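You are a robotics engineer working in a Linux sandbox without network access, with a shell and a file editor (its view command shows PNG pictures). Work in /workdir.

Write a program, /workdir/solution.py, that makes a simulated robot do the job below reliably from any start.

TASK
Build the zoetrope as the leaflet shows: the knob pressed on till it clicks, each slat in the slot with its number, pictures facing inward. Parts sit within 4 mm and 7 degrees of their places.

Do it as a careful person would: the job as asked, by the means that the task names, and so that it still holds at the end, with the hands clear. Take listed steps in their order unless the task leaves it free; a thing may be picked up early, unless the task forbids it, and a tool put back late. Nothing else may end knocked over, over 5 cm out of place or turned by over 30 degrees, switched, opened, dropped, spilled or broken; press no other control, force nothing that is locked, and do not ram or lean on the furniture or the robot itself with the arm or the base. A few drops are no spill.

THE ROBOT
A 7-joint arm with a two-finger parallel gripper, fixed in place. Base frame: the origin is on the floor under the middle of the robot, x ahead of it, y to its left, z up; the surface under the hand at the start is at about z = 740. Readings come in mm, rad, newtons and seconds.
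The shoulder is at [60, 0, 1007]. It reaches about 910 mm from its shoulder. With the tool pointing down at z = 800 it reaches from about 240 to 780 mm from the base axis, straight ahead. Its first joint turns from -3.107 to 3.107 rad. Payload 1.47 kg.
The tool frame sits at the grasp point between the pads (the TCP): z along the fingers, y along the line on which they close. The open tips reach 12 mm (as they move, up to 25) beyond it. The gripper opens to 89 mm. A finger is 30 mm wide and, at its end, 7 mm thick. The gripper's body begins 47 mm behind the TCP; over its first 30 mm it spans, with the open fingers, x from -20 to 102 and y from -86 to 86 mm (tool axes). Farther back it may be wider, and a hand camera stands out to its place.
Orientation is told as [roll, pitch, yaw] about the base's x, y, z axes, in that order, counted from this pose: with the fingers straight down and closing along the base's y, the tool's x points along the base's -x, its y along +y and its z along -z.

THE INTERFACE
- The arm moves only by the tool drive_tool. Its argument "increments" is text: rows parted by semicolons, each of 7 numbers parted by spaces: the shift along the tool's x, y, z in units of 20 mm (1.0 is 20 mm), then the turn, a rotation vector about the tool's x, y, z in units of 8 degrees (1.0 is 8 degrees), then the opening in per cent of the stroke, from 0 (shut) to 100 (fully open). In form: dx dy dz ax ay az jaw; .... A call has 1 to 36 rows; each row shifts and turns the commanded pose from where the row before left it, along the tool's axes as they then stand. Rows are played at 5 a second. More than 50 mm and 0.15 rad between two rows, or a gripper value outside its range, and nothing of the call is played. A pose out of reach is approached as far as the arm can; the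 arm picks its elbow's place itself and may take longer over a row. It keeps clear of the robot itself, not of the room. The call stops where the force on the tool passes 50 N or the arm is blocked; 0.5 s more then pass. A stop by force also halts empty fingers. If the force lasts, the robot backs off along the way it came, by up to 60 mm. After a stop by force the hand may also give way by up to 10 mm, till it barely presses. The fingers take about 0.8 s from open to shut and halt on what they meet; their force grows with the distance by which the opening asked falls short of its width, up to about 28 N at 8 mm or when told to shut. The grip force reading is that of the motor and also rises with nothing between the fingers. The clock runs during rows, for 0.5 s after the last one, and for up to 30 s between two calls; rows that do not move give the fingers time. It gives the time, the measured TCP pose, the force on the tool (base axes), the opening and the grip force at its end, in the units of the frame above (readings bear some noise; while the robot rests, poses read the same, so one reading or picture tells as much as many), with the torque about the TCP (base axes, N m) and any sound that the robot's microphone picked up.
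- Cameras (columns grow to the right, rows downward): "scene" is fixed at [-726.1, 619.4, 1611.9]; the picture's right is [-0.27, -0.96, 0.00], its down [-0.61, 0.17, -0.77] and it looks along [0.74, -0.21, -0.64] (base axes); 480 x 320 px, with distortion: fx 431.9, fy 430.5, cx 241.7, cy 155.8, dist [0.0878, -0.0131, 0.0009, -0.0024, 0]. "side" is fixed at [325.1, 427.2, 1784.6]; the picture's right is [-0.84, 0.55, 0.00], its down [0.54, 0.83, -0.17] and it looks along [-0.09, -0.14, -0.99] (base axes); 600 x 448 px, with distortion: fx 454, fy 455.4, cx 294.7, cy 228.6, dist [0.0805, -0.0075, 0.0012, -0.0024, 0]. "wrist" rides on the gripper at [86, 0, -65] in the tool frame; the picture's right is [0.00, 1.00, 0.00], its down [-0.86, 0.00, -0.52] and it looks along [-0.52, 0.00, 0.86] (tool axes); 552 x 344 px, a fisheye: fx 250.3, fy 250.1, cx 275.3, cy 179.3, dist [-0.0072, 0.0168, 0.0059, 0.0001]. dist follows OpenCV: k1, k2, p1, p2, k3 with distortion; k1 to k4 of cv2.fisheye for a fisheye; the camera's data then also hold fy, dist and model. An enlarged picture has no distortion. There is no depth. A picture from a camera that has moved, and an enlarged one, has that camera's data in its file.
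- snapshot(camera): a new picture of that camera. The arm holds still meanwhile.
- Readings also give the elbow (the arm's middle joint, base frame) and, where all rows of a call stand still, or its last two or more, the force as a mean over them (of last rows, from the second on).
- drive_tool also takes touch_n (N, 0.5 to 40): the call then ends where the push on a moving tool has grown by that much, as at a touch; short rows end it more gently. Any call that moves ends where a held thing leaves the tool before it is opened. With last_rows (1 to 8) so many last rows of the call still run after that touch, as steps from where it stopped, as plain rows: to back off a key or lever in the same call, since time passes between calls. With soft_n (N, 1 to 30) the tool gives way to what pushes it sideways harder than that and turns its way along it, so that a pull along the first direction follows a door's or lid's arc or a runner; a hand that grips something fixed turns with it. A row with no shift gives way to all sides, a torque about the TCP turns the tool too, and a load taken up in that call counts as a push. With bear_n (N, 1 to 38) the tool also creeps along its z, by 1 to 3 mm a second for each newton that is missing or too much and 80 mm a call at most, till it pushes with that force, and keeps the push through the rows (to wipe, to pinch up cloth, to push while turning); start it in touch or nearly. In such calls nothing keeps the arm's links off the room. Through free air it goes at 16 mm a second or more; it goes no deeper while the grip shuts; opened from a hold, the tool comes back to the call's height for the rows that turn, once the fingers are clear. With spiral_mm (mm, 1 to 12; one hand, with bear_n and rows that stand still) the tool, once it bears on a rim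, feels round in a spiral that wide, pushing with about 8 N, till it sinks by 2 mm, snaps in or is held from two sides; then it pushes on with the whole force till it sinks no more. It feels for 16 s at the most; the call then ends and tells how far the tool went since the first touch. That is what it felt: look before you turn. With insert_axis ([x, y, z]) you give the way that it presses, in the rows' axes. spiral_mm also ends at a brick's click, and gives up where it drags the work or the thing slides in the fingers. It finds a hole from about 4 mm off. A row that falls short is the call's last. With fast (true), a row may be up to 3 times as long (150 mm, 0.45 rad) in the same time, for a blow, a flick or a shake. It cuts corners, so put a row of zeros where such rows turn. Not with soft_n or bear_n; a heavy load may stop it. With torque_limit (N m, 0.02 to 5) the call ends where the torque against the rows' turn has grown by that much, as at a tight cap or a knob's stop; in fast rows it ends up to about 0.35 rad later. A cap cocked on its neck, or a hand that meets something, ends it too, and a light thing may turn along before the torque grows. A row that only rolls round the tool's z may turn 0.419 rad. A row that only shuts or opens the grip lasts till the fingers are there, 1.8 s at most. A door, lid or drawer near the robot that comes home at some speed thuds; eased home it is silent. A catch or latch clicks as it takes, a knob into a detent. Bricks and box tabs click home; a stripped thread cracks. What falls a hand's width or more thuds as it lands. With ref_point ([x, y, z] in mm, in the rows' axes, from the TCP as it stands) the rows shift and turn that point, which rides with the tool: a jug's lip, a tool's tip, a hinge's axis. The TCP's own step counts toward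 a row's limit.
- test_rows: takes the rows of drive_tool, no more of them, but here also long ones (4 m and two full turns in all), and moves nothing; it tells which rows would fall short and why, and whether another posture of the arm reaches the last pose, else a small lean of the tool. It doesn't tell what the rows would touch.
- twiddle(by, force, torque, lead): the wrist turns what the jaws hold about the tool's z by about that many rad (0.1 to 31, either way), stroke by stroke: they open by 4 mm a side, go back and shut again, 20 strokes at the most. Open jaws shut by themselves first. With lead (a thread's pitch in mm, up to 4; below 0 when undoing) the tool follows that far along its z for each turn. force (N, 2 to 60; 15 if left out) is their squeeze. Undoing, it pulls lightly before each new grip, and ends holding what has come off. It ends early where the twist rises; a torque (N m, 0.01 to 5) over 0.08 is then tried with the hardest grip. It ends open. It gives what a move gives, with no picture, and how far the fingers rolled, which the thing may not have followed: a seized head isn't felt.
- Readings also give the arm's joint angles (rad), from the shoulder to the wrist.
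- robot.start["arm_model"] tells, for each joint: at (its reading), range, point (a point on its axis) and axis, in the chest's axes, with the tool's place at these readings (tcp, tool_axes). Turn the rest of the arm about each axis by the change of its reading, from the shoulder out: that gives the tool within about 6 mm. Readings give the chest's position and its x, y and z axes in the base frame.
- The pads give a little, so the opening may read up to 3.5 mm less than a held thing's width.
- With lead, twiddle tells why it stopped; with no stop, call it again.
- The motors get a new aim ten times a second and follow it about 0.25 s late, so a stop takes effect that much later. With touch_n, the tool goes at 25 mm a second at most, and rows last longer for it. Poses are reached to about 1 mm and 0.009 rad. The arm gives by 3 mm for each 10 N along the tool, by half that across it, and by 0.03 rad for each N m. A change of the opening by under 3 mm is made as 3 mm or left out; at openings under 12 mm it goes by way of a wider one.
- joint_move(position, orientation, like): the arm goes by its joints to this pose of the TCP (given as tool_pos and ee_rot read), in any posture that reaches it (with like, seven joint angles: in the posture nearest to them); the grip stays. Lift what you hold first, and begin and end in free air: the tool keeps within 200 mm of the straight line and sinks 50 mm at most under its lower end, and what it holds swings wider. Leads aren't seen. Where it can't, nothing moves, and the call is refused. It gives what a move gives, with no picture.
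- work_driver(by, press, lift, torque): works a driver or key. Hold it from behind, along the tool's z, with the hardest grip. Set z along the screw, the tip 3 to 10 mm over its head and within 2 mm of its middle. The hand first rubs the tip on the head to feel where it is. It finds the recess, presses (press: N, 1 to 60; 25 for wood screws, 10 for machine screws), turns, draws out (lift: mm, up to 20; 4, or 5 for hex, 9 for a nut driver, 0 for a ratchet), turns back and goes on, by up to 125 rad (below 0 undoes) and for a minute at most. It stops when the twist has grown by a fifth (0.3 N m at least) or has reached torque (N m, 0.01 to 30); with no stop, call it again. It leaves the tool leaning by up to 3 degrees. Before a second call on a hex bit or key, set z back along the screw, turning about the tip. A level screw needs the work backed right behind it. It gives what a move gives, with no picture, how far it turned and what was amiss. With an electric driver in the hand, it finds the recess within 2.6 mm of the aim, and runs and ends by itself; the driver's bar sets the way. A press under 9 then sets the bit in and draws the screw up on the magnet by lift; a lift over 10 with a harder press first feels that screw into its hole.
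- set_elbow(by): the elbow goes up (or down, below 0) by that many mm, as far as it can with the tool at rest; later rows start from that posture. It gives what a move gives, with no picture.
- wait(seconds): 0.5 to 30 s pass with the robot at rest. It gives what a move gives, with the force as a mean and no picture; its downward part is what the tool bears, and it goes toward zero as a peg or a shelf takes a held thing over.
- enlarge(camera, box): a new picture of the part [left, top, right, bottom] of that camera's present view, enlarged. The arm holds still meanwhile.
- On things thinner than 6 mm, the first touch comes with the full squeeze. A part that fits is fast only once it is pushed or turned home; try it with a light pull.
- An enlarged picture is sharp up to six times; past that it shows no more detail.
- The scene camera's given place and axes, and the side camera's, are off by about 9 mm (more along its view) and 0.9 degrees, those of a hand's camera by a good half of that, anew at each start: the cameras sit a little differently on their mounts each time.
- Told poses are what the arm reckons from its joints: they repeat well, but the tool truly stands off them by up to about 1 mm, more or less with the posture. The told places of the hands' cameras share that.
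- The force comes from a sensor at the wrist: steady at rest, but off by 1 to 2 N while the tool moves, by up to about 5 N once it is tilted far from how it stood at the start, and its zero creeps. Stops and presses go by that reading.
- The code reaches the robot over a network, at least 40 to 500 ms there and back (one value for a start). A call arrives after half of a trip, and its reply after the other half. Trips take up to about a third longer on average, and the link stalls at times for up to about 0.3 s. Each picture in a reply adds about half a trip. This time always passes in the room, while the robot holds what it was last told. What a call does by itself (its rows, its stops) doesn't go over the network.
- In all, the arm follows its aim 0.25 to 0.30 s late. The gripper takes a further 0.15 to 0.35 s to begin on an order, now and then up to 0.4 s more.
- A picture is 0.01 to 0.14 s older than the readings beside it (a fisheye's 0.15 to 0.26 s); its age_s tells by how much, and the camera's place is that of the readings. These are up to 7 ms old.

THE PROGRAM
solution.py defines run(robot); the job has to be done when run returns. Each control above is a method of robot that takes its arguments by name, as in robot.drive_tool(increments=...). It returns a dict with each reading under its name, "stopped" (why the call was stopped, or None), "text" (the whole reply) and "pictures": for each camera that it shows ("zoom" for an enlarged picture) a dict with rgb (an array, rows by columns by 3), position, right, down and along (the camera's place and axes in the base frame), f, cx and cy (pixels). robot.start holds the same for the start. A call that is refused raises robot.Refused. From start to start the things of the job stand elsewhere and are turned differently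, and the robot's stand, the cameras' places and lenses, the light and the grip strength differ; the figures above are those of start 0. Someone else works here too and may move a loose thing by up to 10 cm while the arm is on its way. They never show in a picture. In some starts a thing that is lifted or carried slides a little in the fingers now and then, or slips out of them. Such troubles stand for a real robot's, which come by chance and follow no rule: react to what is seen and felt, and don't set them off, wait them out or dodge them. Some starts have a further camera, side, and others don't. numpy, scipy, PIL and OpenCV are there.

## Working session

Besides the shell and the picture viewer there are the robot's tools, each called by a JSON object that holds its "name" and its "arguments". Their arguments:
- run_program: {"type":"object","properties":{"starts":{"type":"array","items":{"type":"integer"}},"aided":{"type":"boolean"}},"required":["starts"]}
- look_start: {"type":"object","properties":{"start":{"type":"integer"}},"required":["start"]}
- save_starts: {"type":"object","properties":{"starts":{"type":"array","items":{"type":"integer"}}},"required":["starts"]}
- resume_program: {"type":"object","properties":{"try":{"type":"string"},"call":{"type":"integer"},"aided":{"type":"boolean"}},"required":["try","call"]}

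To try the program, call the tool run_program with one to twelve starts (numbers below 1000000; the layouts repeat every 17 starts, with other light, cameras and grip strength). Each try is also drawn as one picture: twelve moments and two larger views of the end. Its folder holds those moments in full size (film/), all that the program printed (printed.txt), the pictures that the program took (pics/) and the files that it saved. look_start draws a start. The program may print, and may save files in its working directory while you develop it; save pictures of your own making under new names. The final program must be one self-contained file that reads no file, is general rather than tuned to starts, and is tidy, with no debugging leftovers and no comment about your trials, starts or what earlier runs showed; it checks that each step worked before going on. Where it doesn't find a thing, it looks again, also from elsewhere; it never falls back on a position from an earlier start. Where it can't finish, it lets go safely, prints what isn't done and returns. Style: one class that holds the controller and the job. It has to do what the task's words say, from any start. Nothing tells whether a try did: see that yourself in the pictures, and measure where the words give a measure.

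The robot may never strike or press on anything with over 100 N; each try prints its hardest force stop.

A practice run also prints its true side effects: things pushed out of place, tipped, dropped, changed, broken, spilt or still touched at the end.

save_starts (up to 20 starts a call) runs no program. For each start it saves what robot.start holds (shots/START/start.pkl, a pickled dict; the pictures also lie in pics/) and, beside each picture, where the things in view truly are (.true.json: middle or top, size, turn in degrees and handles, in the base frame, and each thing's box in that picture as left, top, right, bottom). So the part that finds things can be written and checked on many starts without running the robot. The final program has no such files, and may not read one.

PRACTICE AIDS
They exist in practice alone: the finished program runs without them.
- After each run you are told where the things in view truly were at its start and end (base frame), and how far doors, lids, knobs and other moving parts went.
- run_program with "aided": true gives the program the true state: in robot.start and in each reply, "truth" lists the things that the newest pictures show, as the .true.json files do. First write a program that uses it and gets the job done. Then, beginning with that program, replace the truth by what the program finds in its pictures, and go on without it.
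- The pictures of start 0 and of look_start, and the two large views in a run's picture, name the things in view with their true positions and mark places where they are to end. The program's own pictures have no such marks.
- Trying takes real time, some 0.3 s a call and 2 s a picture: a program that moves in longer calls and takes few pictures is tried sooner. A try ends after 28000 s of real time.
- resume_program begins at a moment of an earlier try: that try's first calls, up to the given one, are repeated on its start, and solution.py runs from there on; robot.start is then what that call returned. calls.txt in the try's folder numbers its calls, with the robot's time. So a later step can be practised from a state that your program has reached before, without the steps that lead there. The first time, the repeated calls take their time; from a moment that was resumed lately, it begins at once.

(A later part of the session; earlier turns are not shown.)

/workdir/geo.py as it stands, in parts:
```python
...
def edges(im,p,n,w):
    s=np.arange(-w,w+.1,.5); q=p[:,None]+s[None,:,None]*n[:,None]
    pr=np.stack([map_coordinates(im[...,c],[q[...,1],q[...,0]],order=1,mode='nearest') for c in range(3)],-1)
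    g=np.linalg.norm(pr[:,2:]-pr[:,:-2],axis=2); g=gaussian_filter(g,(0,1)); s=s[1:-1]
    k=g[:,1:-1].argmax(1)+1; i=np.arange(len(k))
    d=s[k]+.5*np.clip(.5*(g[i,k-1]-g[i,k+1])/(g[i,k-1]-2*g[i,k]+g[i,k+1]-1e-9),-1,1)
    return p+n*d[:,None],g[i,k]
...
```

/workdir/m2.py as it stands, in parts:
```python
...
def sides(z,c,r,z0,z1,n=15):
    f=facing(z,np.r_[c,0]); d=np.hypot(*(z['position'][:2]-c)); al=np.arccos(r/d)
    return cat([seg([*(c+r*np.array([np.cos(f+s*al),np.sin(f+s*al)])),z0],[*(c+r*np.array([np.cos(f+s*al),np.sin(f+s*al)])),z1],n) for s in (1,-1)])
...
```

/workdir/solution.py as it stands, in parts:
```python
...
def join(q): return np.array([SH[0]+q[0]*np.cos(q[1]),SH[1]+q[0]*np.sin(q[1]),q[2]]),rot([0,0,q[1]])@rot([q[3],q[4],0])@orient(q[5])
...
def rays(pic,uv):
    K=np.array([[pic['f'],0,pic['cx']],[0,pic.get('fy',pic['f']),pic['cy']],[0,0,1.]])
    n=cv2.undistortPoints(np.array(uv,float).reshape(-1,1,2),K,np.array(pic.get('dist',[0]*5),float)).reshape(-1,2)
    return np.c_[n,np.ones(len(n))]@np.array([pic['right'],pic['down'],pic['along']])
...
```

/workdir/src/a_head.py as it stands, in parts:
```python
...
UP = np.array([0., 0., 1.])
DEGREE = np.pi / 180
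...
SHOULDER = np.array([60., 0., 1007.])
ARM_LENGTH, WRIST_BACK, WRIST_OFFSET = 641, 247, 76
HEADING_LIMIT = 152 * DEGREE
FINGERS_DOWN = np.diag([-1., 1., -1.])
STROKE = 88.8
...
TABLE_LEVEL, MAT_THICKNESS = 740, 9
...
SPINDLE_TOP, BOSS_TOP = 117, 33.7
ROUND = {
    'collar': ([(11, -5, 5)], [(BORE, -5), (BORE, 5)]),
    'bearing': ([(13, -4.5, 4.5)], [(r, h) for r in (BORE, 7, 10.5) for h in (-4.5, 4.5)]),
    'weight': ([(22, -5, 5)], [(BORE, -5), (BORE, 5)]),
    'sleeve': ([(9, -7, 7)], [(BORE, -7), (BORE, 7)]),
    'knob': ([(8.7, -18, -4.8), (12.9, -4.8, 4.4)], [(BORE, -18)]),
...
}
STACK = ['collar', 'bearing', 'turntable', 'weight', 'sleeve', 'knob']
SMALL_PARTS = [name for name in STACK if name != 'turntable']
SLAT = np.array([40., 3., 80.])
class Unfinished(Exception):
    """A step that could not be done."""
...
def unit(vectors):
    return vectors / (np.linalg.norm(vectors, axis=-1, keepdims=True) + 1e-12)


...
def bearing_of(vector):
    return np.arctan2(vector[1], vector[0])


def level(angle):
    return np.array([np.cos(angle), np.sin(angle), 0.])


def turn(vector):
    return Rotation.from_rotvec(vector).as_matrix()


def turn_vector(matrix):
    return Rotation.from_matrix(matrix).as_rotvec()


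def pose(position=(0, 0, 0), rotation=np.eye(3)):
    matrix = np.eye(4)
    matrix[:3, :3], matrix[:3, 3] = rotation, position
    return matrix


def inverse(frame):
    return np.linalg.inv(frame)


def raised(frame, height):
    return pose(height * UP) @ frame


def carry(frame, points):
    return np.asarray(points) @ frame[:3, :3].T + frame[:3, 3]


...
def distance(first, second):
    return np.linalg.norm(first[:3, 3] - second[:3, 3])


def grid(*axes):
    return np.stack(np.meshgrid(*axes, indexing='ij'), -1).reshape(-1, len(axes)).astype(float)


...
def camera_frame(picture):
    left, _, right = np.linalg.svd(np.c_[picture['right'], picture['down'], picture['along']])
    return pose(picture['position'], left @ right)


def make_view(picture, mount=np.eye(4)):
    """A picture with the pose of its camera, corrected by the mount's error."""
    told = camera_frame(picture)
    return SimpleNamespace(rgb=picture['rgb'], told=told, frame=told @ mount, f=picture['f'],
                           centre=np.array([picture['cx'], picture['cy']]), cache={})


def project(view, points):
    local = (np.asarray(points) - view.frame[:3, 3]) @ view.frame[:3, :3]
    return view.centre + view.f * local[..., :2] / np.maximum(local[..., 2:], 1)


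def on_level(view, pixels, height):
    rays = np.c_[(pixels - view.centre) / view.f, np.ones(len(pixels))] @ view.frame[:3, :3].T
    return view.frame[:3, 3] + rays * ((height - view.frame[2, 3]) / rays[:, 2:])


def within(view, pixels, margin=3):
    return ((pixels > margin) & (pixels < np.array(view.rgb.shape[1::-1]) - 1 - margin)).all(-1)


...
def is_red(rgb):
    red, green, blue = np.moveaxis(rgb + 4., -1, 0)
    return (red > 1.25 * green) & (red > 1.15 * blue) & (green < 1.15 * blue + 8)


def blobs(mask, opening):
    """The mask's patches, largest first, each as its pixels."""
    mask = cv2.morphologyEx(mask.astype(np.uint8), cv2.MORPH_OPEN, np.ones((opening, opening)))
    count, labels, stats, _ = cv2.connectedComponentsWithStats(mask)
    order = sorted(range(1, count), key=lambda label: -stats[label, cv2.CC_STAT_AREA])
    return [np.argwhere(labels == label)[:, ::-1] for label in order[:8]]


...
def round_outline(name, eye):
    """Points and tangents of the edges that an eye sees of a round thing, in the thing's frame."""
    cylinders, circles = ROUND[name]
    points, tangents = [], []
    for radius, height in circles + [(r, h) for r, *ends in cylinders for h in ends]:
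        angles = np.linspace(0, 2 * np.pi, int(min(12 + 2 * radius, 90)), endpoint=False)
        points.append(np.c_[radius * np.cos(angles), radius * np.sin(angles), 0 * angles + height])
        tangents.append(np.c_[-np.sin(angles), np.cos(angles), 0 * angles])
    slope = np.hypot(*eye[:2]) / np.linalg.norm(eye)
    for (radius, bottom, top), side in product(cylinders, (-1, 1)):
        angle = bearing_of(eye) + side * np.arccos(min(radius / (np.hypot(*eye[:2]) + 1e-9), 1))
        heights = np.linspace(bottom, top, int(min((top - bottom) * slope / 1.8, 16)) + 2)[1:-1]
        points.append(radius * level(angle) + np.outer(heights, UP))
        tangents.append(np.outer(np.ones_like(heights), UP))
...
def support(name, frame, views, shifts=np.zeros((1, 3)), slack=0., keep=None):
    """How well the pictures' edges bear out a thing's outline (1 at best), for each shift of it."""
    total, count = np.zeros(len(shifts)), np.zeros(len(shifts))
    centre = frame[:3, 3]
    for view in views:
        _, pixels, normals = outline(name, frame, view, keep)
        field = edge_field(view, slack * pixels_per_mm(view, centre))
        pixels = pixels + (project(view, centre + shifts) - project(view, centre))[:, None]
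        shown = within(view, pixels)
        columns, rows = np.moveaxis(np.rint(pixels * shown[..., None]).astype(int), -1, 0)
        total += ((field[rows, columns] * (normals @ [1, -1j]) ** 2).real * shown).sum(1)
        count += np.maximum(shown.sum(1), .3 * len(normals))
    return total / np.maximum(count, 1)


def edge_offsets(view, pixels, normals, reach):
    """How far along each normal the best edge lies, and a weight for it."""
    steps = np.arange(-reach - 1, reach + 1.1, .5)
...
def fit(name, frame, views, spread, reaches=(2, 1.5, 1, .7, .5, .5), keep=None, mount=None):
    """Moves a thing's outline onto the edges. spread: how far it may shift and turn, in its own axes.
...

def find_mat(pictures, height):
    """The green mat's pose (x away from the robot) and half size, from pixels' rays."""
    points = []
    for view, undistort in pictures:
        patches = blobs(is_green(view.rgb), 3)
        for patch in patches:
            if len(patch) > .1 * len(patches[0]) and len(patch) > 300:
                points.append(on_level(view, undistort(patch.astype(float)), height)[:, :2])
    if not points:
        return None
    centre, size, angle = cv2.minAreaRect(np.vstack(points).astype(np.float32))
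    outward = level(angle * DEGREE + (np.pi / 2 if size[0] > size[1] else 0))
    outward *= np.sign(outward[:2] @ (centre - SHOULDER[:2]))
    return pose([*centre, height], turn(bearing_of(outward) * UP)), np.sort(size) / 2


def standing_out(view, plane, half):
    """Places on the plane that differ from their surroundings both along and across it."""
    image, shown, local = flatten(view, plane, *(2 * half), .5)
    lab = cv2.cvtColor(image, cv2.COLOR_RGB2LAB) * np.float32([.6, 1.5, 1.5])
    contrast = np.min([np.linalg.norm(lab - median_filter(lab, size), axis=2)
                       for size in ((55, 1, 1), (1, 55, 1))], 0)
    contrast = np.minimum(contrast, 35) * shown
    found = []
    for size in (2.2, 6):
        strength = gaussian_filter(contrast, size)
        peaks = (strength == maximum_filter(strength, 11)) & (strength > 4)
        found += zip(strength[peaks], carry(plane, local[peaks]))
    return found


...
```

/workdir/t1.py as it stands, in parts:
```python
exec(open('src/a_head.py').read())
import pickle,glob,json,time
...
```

View /workdir/v/m.png

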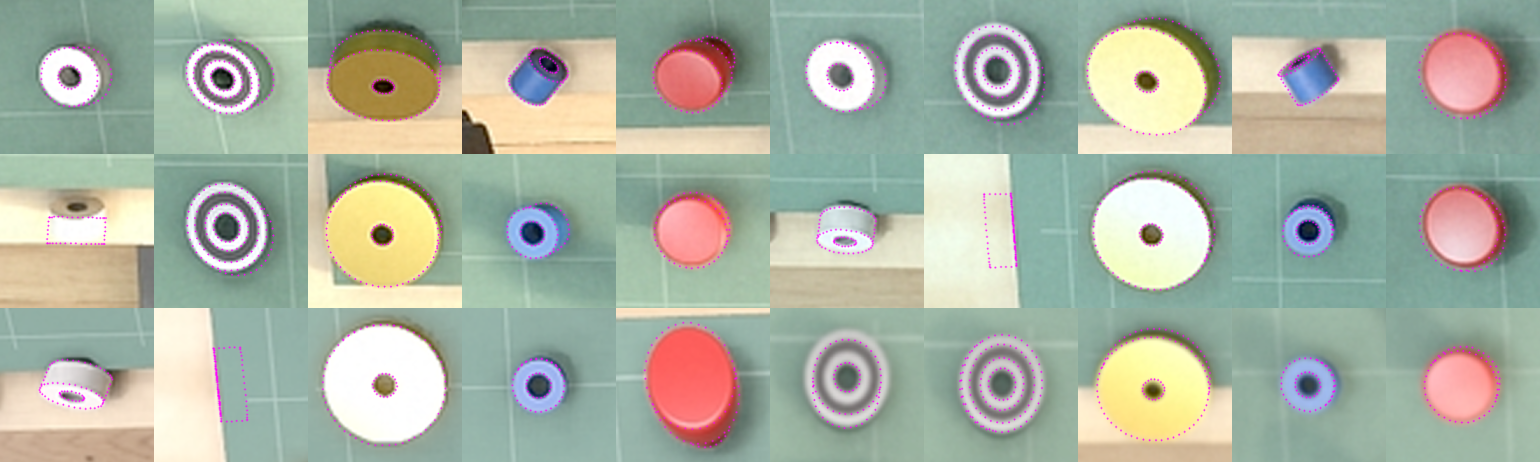

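```bash
cd /workdir && python3 - <<'E'
s=open('src/a_head.py').read()
s=s.replace("""    cylinders, circles = ROUND[name]
    points, tangents = [], []
""","""    cylinders, circles = ROUND[name]
    circles = [circle for circle in circles if abs(eye[2] - circle[1]) > .25 * np.linalg.norm(eye)]
    points, tangents = [], []
""")
s=s.replace("""        pixels = pixels + (project(view, centre + shifts) - project(view, centre))[:, None]
        shown = within(view, pixels)
        columns, rows = np.moveaxis(np.rint(pixels * shown[..., None]).astype(int), -1, 0)
        total += ((field[rows, columns] * (normals @ [1, -1j]) ** 2).real * shown).sum(1)
        count += np.maximum(shown.sum(1), .3 * len(normals))
    return total / np.maximum(count, 1)
""","""        pixels = pixels + (project(view, centre + shifts) - project(view, centre))[:, None]
        shown = within(view, pixels)
        columns, rows = np.moveaxis(np.rint(pixels * shown[..., None]).astype(int), -1, 0)
        directions = (normals @ [1, -1j]) ** 2
        sectors = np.rint(np.angle(directions) * 3 / np.pi).astype(int) % 6
        weights = 1 / (np.bincount(sectors)[sectors] + 5)
        total += ((field[rows, columns] * directions).real * shown) @ weights
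        count += np.maximum(shown @ weights, .3 * weights.sum())
    return total / np.maximum(count, .1)
""")
s=s.replace("& (strength > 4)","& (strength > 8)")
open('src/a_head.py','w').write(s)
E
python3 t2.py | cut -c1-150 | grep -E "runs|collar|bearing|sleeve"
```

```text
runs/007_start0 [279.98 422.85 749.  ] [329.07 739.2 ] 45.0071029663086
   collar 0.89/1.0(2) 0.84/0.7(165) 0.82/0.5(165) 0.28/1.0(363) 0.25/1.0(297) tilt 14 [0.31 1.25 1.89] st33 [255. 255. 255.] 8.0s
   bearing 0.89/1.0(3) 0.72/1.0(7) 0.70/1.0(167) 0.26/1.0(73) 0.25/1.0(261) tilt 1 [0.1  2.19 1.5 ] st34 [143.  140.5 142. ] 12.5s
   sleeve 0.72/1.0(3) 0.72/1.0(3) 0.76/0.0(108) 0.76/0.0(172) 0.75/0.0(175) tilt 91 [0.47 2.62 1.14] st34 [43.  56.5 88. ] 8.8s
runs/007_start1 [316.53 455.89 749.  ] [329.77 739.62] 44.914020538330085
   collar 0.94/1.0(2) 0.88/0.5(112) 0.34/1.0(222) 0.36/0.5(226) 0.25/1.0(190) tilt 4 [1.98 0.1  0.38] st33 [254.5 253.  252. ] 4.4s
   bearing 0.91/1.0(1) 0.71/1.0(107) 0.32/1.0(345) 0.31/1.0(341) 0.27/1.0(309) tilt 1 [ 1.4  -0.26  0.  ] st33 [187.5 189.5 195. ] 6.4s
   sleeve 0.67/1.0(1) 0.66/1.0(1) 0.85/0.0(297) 0.68/0.0(211) 0.49/0.0(227) tilt 92 [0.6  0.49 0.85] st34 [ 79.5  98.5 154.5] 4.1s
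runs/007_start10 [421.44 421.11 749.  ] [328.2  738.34] 45.01556777954101
   collar 0.50/1.0(1) 0.50/1.0(1) 0.91/0.0(256) 0.75/0.0(143) 0.29/1.0(395) tilt 89 [0.35 0.83 0.61] st28 [164.  143.5 115. ] 3.6s
   bearing 0.93/1.0(1) 0.42/1.0(253) 0.40/1.0(256) 0.29/1.0(249) 0.27/1.0(265) tilt 1 [ 0.4  -0.4   0.37] st34 [178.  184.5 189.5] 5.1s
   sleeve 0.90/1.0(1) 0.85/0.0(123) 0.50/0.0(141) 0.49/0.0(141) 0.39/0.0(60) tilt 2 [ 0.72 -0.17  0.04] st34 [112.  158.5 231. ] 3.3s
runs/007_start16 [242.78 455.13 749.  ] [339.84 741.99] 44.83588409423828
   collar 0.62/1.0(3) 0.59/0.5(208) 0.59/0.5(208) 0.31/1.0(38) 0.71/0.0(122) tilt 38 [ 0.59  2.66 -1.88] st30 [227.  246.5 248.5] 4.5s
   bearing 0.69/1.0(4) 0.69/1.0(4) 0.40/1.0(196) 0.39/1.0(46) 0.37/1.0(272) tilt 26 [ 0.8   3.19 -2.  ] st22 [60.5 67.5 68. ] 6.4s
   sleeve 0.89/1.0(2) 0.88/1.0(3) 0.58/0.0(153) 0.58/0.0(153) 0.54/0.0(118) tilt 9 [ 0.21  1.59 -0.35] st34 [ 64.5  97.5 150. ] 4.1s
runs/007_start4 [242.   454.66 749.  ] [335.08 739.11] 45.06210327148438
   collar 0.66/1.0(1) 0.66/1.0(1) 0.76/0.0(124) 0.75/0.0(122) 0.42/0.5(124) tilt 39 [0.38 0.24 0.6 ] st29 [251.5 242.  241. ] 3.2s
   bearing 0.72/1.0(1) 0.72/1.0(1) 0.57/1.0(8) 0.67/0.5(134) 0.39/1.0(55) tilt 22 [-0.75 -0.5   0.33] st33 [69.5 65.5 69.5] 4.6s
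   sleeve 0.93/1.0(2) 0.92/1.0(2) 0.63/0.0(138) 0.62/0.0(138) 0.59/0.0(132) tilt 5 [-0.07  0.81  1.36] st26 [123.  148.  212.5] 3.0s
runs/007_start5 [386.29 529.26 749.  ] [327.64 737.79] 45.167224884033196
   collar 0.93/1.0(309) 0.89/1.0(305) 0.85/1.0(305) 0.72/1.0(2) 0.73/0.0(159) tilt 6 [261.7  163.43  -9.54] st26 [92. 89. 87.] 4.6s
   bearing 0.95/1.0(8) 0.92/1.0(4) 0.91/1.0(4) 0.59/1.0(303) 0.64/0.0(157) tilt 17 [ 3.02  5.16 -5.36] st26 [176.  173.5 171.5] 6.4s
   sleeve 0.89/1.0(3) 0.92/0.0(161) 0.82/0.0(162) 0.82/0.0(161) 0.65/0.0(153) tilt 9 [-0.12  2.7   2.  ] st34 [111.  137.5 187.5] 4.3s
```

```bash
cd /workdir && cat > src/b_arm.py <<'E'


# The arm and the gripper

def tool_pose(position, heading, lean=0.):
    """Fingers down and the camera toward the heading, then the fingers swung toward it by lean."""
    return pose(position, turn((heading + np.pi) * UP) @ FINGERS_DOWN @ turn([0, lean, 0]))


def to_polar(tool):
    """Radius, azimuth, height, swing and heading: paths in these keep the last joint in its range."""
    offset = tool[:3, 3] - SHOULDER
    azimuth = bearing_of(offset)
    rotation = turn(-azimuth * UP) @ tool[:3, :3]
    swing = unit(np.cross(rotation[:, 2], UP)) * np.arccos(np.clip(-rotation[2, 2], -1, 1))
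    heading = bearing_of(turn(-swing) @ rotation[:, 0])
    return np.r_[np.hypot(*offset[:2]), azimuth, tool[2, 3], swing[:2], heading]


def from_polar(polar):
    radius, azimuth, height, *swing, heading = polar
    rotation = turn(azimuth * UP) @ turn([*swing, 0]) @ tool_pose((0, 0, 0), heading)[:3, :3]
    return pose(SHOULDER * [1, 1, 0] + radius * level(azimuth) + height * UP, rotation)


def reachable(tool, spare=0):
    wrist = tool[:3, 3] - WRIST_BACK * tool[:3, 2] - SHOULDER
    x, y, z = wrist @ tool[:3, :3]
    return (np.hypot(z, np.hypot(x, y) - WRIST_OFFSET) < ARM_LENGTH - spare
            and abs(np.arctan2(y, x)) < HEADING_LIMIT and abs(to_polar(tool)[5]) < HEADING_LIMIT
            and np.hypot(*wrist[:2]) > 215 and np.hypot(*(tool[:3, 3] - SHOULDER)[:2]) > 200)


def fingertips(opening):
    """How far the tips stand beyond the TCP."""
    return np.sqrt(55 ** 2 - (opening / 2 - 8.9) ** 2) - 30


def hand_points(opening, closed=None):
    """Points over the gripper's underside in the tool's frame, from an opening down to a closed one."""
    closed = opening if closed is None else closed
    tips = max(fingertips(opening), fingertips(closed))
    points = [grid(np.linspace(-20, 102, 16), np.linspace(-86, 86, 22), [-47]),
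              grid([102], np.linspace(-48, 48, 13), [-65, -85, -105])]
    for side in (-1, 1):
        points.append(grid(np.linspace(-16, 16, 7), side * np.linspace(closed / 2, opening / 2 + 7, 4), [tips]))
        for back, thickness in ((12, 8), (21, 14), (30, 20), (40, 31), (50, 42)):
            across = side * (opening / 2 + np.linspace(0, thickness, 4))
            points.append(grid(np.linspace(-18, 18, 5), across, [tips - back]))
    for back in (77, 110, 150, 200):
        points.append([55 * level(angle) - back * UP for angle in np.arange(36) * np.pi / 18])
    return np.vstack(points)


def corners_of(name):
    """Points round a thing, in its own frame."""
    if name not in ROUND:
        return grid(*(np.linspace(-size / 2, size / 2, count) for size, count in zip(SLAT, (5, 2, 9))))
    return np.array([radius * level(angle) + height * UP for radius, *ends in ROUND[name][0]
                     for height in ends for angle in np.linspace(0, 2 * np.pi, int(radius) + 8)])


def reading_pose(reading):
    return pose(reading['tool_pos'], Rotation.from_euler('xyz', reading['ee_rot']).as_matrix() @ FINGERS_DOWN)
E
cat > src/c_class.py <<'E'


class ZoetropeBuilder:
    """The controller and the job."""

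    def __init__(self, robot):
        self.robot = robot
        self.reading = robot.start
        self.tool = reading_pose(robot.start)
        self.opening = STROKE
        self.lens = robot.start['pictures']['wrist']
        self.told_camera = inverse(self.tool) @ camera_frame(self.lens)
        self.mount = np.eye(4)
        self.mat = self.mat_half = None
        self.things = {}
        self.held = self.hold = None

    # Moving

    def drive(self, frames=(), rest=2, **options):
        """Plays straight moves through the frames. Tells whether the arm got to the end."""
        rows, last = [], self.tool
        for frame in frames:
            step = inverse(last) @ frame
            shift, spin = step[:3, 3], turn_vector(step[:3, :3])
            count = int(max(np.linalg.norm(shift) / options.get('pace', 45), np.linalg.norm(spin) / .14)) + 1
            rows += [np.r_[shift @ turn(spin * row / count) / 20, spin / DEGREE / 8] / count for row in range(count)]
            last = frame
        options.pop('pace', None)
        jaw = np.clip(100 * self.opening / STROKE, 0, 100)
        rows = [' '.join(f'{value:.5f}' for value in (*row, jaw)) for row in rows + [np.zeros(6)] * rest]
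        for first in range(0, len(rows), 36):
            self.reading = self.robot.drive_tool(increments=';'.join(rows[first:first + 36]), **options)
            if self.reading['stopped'] or 'out of reach' in self.reading['text']:
                self.tool = reading_pose(self.reading)
                return False
        self.tool = last
        return True

    def set_opening(self, opening):
        self.opening = opening
        self.drive(rest=4)

    def ground(self, points):
        """The level of the mat or the table under the points."""
        on_mat = (np.abs(carry(inverse(self.mat), points)[..., :2]) < self.mat_half).all(-1)
        return self.mat[2, 3] - MAT_THICKNESS * ~on_mat

    def relief(self, margin, without=()):
        """A function that gives the height of what stands under points, all things widened by the margin."""
        cell, span = 2, 700
        into_mat = inverse(self.mat)
        outward, along = np.mgrid[-span:span:cell, -span:span:cell]
        on_mat = (abs(outward) < self.mat_half[0] + 2) & (abs(along) < self.mat_half[1] + 2)
        leaflet = np.minimum((outward - self.mat_half[0] - 35 + margin) * 1.45, 230)
        heights = np.maximum(MAT_THICKNESS * on_mat, leaflet) + self.mat[2, 3] - MAT_THICKNESS
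        for name, frame in self.things.items():
            if name in without or name == self.held:
                continue
            for points in pieces_of(name):
                points = carry(frame, points)
                cells = (carry(into_mat, points)[:, 1::-1] + span) / cell
                hull = cv2.convexHull(np.rint(cells).astype(np.int32))
                mask = cv2.fillConvexPoly(np.zeros(heights.shape, np.uint8), hull, 1)
                cv2.polylines(mask, [hull], True, 1, max(round(2 * margin / cell), 1))
                heights[(mask > 0) & (heights < points[:, 2].max())] = points[:, 2].max()

        def under(points):
            cells = np.rint((carry(into_mat, points)[:, :2] + span) / cell).astype(int)
            return heights[tuple(np.clip(cells, 0, len(heights) - 1).T)]
        return under

    @staticmethod
    def clearance(tool, points, under):
        points = carry(tool, points)
        return (points[:, 2] - under(points)).min()

    def travel(self, goal):
        """Goes to a pose over everything that is in the way."""
        points = hand_points(self.opening)
        if self.held:
            points = np.vstack([points, carry(self.hold, corners_of(self.held))])
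        under = self.relief(20)
        for _ in range(3):
            first = to_polar(self.tool)
            change = to_polar(goal) - first
            sweep = abs(change[1]) + abs(change[5]) + np.hypot(*change[3:5])
            count = int(max(np.hypot(change[0], change[1] * first[0]) / 38, sweep / .13)) + 1
            frames = [from_polar(first + change * step / count) for step in range(count + 1)]
            lifts = np.array([max(18 - self.clearance(frame, points, under), 0) for frame in frames])
            lifts = np.minimum(np.maximum.accumulate(lifts), np.maximum.accumulate(lifts[::-1])[::-1])
            path = [raised(frame, lift) for frame, lift in zip(frames, lifts)]
            self.drive(path[int(lifts[0] < 1):] + [goal] * int(lifts[-1] > 0), rest=3)
            if distance(reading_pose(self.reading), goal) < 3:
                return
        raise Unfinished('the arm cannot get to a pose that it needs')

    def take_posture(self):
        """Brings the arm to its elbow-up posture, high over the table."""
        azimuth = bearing_of(self.mat[:3, 3] - SHOULDER)
        start = bearing_of(self.tool[:3, 3] - SHOULDER)
        for angle, radius in product((start, azimuth), (420, 360)):
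            goal = from_polar([radius, angle, self.mat[2, 3] + 290, 0, 0, 0])
            angles = Rotation.from_matrix(goal[:3, :3] @ FINGERS_DOWN).as_euler('xyz')
            try:
                self.reading = self.robot.joint_move(position=goal[:3, 3].tolist(), orientation=angles.tolist(),
                                                     like=[angle, -.3, 0, 2.1, 0, 1.3, 0])
            except self.robot.Refused:
                continue
            self.tool = reading_pose(self.reading) if self.reading['stopped'] else goal
            return

    # Looking

    def look(self, target, radius):
        """An enlarged picture of a ball round the target, from where the hand is."""
        local = carry(inverse(self.tool @ self.told_camera @ self.mount), target)
        angle = np.arctan2(np.hypot(*local[:2]), local[2])
        middle = np.array([self.lens['cx'], self.lens['cy']]) + self.lens['f'] * angle * unit(local[:2])
        half = max(self.lens['f'] * np.arctan(radius / np.linalg.norm(local)), 40)
        size = np.array(self.lens['rgb'].shape[1::-1])
        box = np.r_[np.clip(middle - half, 0, size - 40), np.clip(middle + half, 40, size)]
        reply = self.robot.enlarge(camera='wrist', box=[int(value) for value in box])
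        return make_view(reply['pictures']['zoom'], self.mount)

    def look_from(self, eye, target, radius):
        """Takes the camera as near to the eye as it can, with the target clear of the fingers, and looks."""
        camera = self.told_camera @ self.mount
        points, under = hand_points(self.opening), self.relief(20)
        now, radial = to_polar(self.tool), level(bearing_of(eye - SHOULDER))
        options = []
        for away, up in ((0, 0), (-30, 0), (30, 0), (0, 40), (-70, 0), (70, 0), (-40, 70), (-130, 40)):
            place = eye + away * radial + up * UP
            width = np.arctan(radius / np.linalg.norm(target - place))
            for heading, lean in product(np.arange(-150, 151, 15) * DEGREE, np.array([0, 15, 30, 42]) * DEGREE):
                tool = tool_pose(place, bearing_of(radial) + heading, lean) @ pose(-camera[:3, 3])
                x, y, z = carry(inverse(tool @ camera), target)
                misfit = (max(abs(np.arctan2(x, z)) + width - 50 * DEGREE, 0)
                          + max(abs(np.arctan2(y, z) + 12 * DEGREE) + width - 27 * DEGREE, 0))
                if reachable(tool, 5) and self.clearance(tool, points, under) > 18:
                    change = to_polar(tool) - now
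                    motion = abs(change[5]) + 2 * np.hypot(*change[3:5])
                    options.append((25 * misfit + motion + np.hypot(away, up) / 12, tool))
            if options and min(cost for cost, _ in options) < 2.5:
                break
        if not options:
            raise Unfinished('no place for the camera')
        self.travel(min(options, key=lambda option: option[0])[1])
        return self.look(target, radius)

    def find_mat_roughly(self):
        """Finds the mat with the fixed cameras."""
        for camera in ('scene', 'side'):
            picture = self.robot.start['pictures'].get(camera)
            if picture:
                found = find_mat([make_view(picture)], TABLE_LEVEL + MAT_THICKNESS)
                if found:
                    self.mat, self.mat_half = found
                    return
        raise Unfinished('the mat is not in sight')

    def find_base_roughly(self):
        for along in (0, 200, -200):
            target = carry(self.mat, [0, along, 0])
            view = self.look_from(target + 360 * UP, target, 190)
            for patch in blobs(is_red(view.rgb), 5):
                points = on_level(view, patch, self.mat[2, 3] + 9)[:, :2].astype(np.float32)
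                centre, radius = cv2.minEnclosingCircle(points)
                if 50 < radius < 75 and cv2.contourArea(cv2.convexHull(points)) > 2.3 * radius ** 2:
                    return pose([*centre, self.mat[2, 3]])
        raise Unfinished('the base is not in sight')

    def calibrate(self):
        """Measures the base and the camera's mount together, from several sides."""
        base = self.things['base'] = self.find_base_roughly()
        tip = carry(base, SPINDLE_TOP * UP)
        views = []
        for heading, lean, spot in ((-110, 0, (0, 0, 62)), (0, 0, (65, -65, 70)), (0, 0, (65, 65, 70)),
                                    (0, 32, (10, 0, 70)), (0, 0, (0, 0, 62)), (110, 0, (0, 0, 62))):
            tool = tool_pose(tip, bearing_of(tip - SHOULDER) + heading * DEGREE, lean * DEGREE) @ pose(-np.array(spot))
            while not reachable(tool) and np.linalg.norm(tool[:3, 3] - tip) < 200:
                tool = pose(-10 * level(bearing_of(tip - SHOULDER))) @ tool
            self.travel(tool)
            views.append(self.look(carry(base, 45 * UP), 85))
        self.things['base'] = fit_mount(base, views, self.mount)
        return views
E
python3 - <<'E'
s=open('/workdir/src/a_head.py').read()
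s=s.replace('''    return SimpleNamespace(rgb=picture['rgb'], told=told, frame=told @ mount, f=picture['f'],
                           centre=np.array([picture['cx'], picture['cy']]), cache={})''','''    rgb, f, cx, cy = (picture[key] for key in ('rgb', 'f', 'cx', 'cy'))
    if np.any(picture.get('dist', 0)):
        lens = np.array([[f, 0, cx], [0, picture['fy'], cy], [0, 0, 1]])
        rgb = cv2.undistort(rgb, lens, np.array(picture['dist'], float), None, lens * [[1], [1], [1]])
    return SimpleNamespace(rgb=rgb, told=told, frame=told @ mount, f=f, centre=np.array([cx, cy]), cache={})''').replace(", None, lens * [[1], [1], [1]])",")")
s=s.replace('''def find_mat(pictures, height):
    """The green mat's pose (x away from the robot) and half size, from pixels' rays."""
    points = []
    for view, undistort in pictures:''','''def find_mat(views, height):
    """The green mat's pose (x away from the robot) and half size."""
    points = []
    for view in views:''').replace("undistort(patch.astype(float))","patch")
s=s.replace('''def standing_out(''','''def fit_mount(base, views, mount):
    """Fits the base and, in place, the camera's mount: first to the red patch's rim, then to all edges."""
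    rims = [cv2.convexHull(blobs(is_red(view.rgb), 5)[0])[:, 0] for view in views]

    def misfit(values):
        mount[:] = pose(values[2:5], turn(values[5:] / 100))
        errors = [values[5:], values[2:5] / 20]
        for view, rim in zip(views, rims):
            view.frame = view.told @ mount
            points = on_level(view, rim[within(view, rim)], base[2, 3] + 7)
            errors.append(np.linalg.norm(points[:, :2] - values[:2], axis=1) - 60.5)
        return np.concatenate(errors)

    values = least_squares(misfit, np.r_[base[:2, 3], np.zeros(6)], loss='soft_l1').x
    misfit(values)
    return fit('base', pose([*values[:2], base[2, 3]]), views, [9, 9, 9, 1e-4, 1e-4, 1e-4],
               (4, 3, 3, 2, 2, 1.5, 1, .7, .7), mount=mount)


def standing_out(''')
open('/workdir/src/a_head.py','w').write(s)
s=open('/workdir/src/b_arm.py').read()
i=s.index('def corners_of'); j=s.index('def reading_pose')
s=s[:i]+'''def pieces_of(name):
    """Points round each convex piece of a thing, in its own frame."""
    if name not in ROUND:
        return [grid(*(np.linspace(-size / 2, size / 2, count) for size, count in zip(SLAT, (5, 2, 9))))]
    cylinders = ROUND[name][0] + BULK.get(name, [])
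    return [np.array([radius * level(angle) + height * UP for height in ends
                      for angle in np.linspace(0, 2 * np.pi, int(radius) + 8)]) for radius, *ends in cylinders]


'''+s[j:]
open('/workdir/src/b_arm.py','w').write(s)
s=open('/workdir/src/a_head.py').read()
s=s.replace("STACK = [","BULK = {'turntable': [(95.4, -17, -3.6)], 'base': [(40, 0, 17), (19, 0, BOSS_TOP)]}\nSTACK = [",1)
open('/workdir/src/a_head.py','w').write(s)
s=open('/workdir/src/c_class.py').read()
s=s.replace("carry(self.hold, corners_of(self.held))","carry(self.hold, np.vstack(pieces_of(self.held)))")
open('/workdir/src/c_class.py','w').write(s)
E
cat > src/z_dev.py <<'E'


import pickle as _pk, traceback as _tb, time as _time
np.set_printoptions(precision=2, suppress=True, linewidth=200)
class Logged:
    def __init__(s, robot):
        s.r = robot; s.start = robot.start; s.Refused = robot.Refused; s.log = [('start', {}, dict(robot.start), '')]; s.tag = ''
    def __getattr__(s, name):
        def call(**k):
            r = getattr(s.r, name)(**k); d = dict(r)
            d['pictures'] = {c: dict(p, rgb=cv2.imencode('.png', p['rgb'], [cv2.IMWRITE_PNG_COMPRESSION, 1])[1]) for c, p in r.get('pictures', {}).items()}
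            s.log.append((name, k, d, s.tag)); return r
        return call
    def save(s): _pk.dump(s.log, open('log.pkl', 'wb'))
E
cat > src/x_collect.py <<'E'

def run(robot):
    L = Logged(robot); b = ZoetropeBuilder(L)
    try:
        b.find_mat_roughly(); b.take_posture(); L.tag = 'cal'
        V = b.calibrate(); base = b.things['base']
        print('base', base[:3, 3], b.mount[:3, 3], turn_vector(b.mount[:3, :3]) * 100, support('base', base, V))
        L.tag = 'survey'; V = []
        for along in (245, 0, -245):
            t = carry(b.mat, [0, along, 0]); V.append(b.look_from(t + 380 * UP, t, 200))
        b.mat, b.mat_half = find_mat(V, base[2, 3])
        L.tag = 'oblique'
        t = carry(b.mat, [0, -240, 60]); b.look_from(t - 200 * b.mat[:3, 0] + 270 * UP, t, 175)
        for o, a in ((-114, -144), (106, -336), (-4, -208)):
            L.tag = 'face'; t = carry(b.mat, [o, a, 58]); b.look_from(t - 130 * b.mat[:3, 0] + 160 * UP, t, 42)
    except Exception: print(_tb.format_exc()[-900:])
    L.save()
E
cat > build.sh <<'E'
#!/bin/bash
cd /workdir; cat src/a_head.py src/b_arm.py src/c_class.py $(ls src/d_*.py 2>/dev/null) > lib.py; cat lib.py src/z_dev.py src/$1.py > solution.py; python3 -m py_compile solution.py
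E
chmod +x build.sh; ./build.sh x_collect; python3 - <<'E'
import sys; sys.path.insert(0,'/workdir')
from lib import *
import pickle
for s in range(17):
    st=pickle.load(open(f'/workdir/shots/{s}/start.pkl','rb'))
    m,h=find_mat([make_view(st['pictures']['scene'])],749); print(s,m[:2,3].round(),(2*h).round(),round(bearing_of(m[:3,0])/DEGREE,1))
E
```

```text
0 [263. 429.] [331. 722.] 44.3
1 [310. 478.] [324. 717.] 45.3
2 [381. 444.] [319. 733.] 44.4
3 [392. 477.] [330. 743.] 45.0
4 [217. 443.] [319. 723.] 43.8
5 [375. 536.] [325. 722.] 44.4
6 [387. 440.] [328. 749.] 44.9
7 [377. 330.] [331. 755.] 46.4
8 [451. 100.] [329. 734.] 0.1
9 [435. 390.] [325. 726.] 44.8
10 [404. 428.] [316. 714.] 45.2
11 [328. 510.] [326. 744.] 45.3
12 [437.  73.] [321. 735.] -0.7
13 [370. 406.] [329. 749.] 44.7
14 [273. 496.] [325. 726.] 43.6
15 [309. 533.] [318. 724.] 45.4
16 [245. 457.] [332. 746.] 45.2
```

```bash
cd /workdir; ls src; tail -22 solution.py
```

```text
a_head.py
b_arm.py
c_class.py
x_collect.py
z_dev.py
            r = getattr(s.r, name)(**k); d = dict(r)
            d['pictures'] = {c: dict(p, rgb=cv2.imencode('.png', p['rgb'], [cv2.IMWRITE_PNG_COMPRESSION, 1])[1]) for c, p in r.get('pictures', {}).items()}
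            s.log.append((name, k, d, s.tag)); return r
        return call
    def save(s): _pk.dump(s.log, open('log.pkl', 'wb'))

def run(robot):
    L = Logged(robot); b = ZoetropeBuilder(L)
    try:
        b.find_mat_roughly(); b.take_posture(); L.tag = 'cal'
        V = b.calibrate(); base = b.things['base']
        print('base', base[:3, 3], b.mount[:3, 3], turn_vector(b.mount[:3, :3]) * 100, support('base', base, V))
        L.tag = 'survey'; V = []
        for along in (245, 0, -245):
            t = carry(b.mat, [0, along, 0]); V.append(b.look_from(t + 380 * UP, t, 200))
        b.mat, b.mat_half = find_mat(V, base[2, 3])
        L.tag = 'oblique'
        t = carry(b.mat, [0, -240, 60]); b.look_from(t - 200 * b.mat[:3, 0] + 270 * UP, t, 175)
        for o, a in ((-114, -144), (106, -336), (-4, -208)):
            L.tag = 'face'; t = carry(b.mat, [o, a, 58]); b.look_from(t - 130 * b.mat[:3, 0] + 160 * UP, t, 42)
    except Exception: print(_tb.format_exc()[-900:])
    L.save()
```

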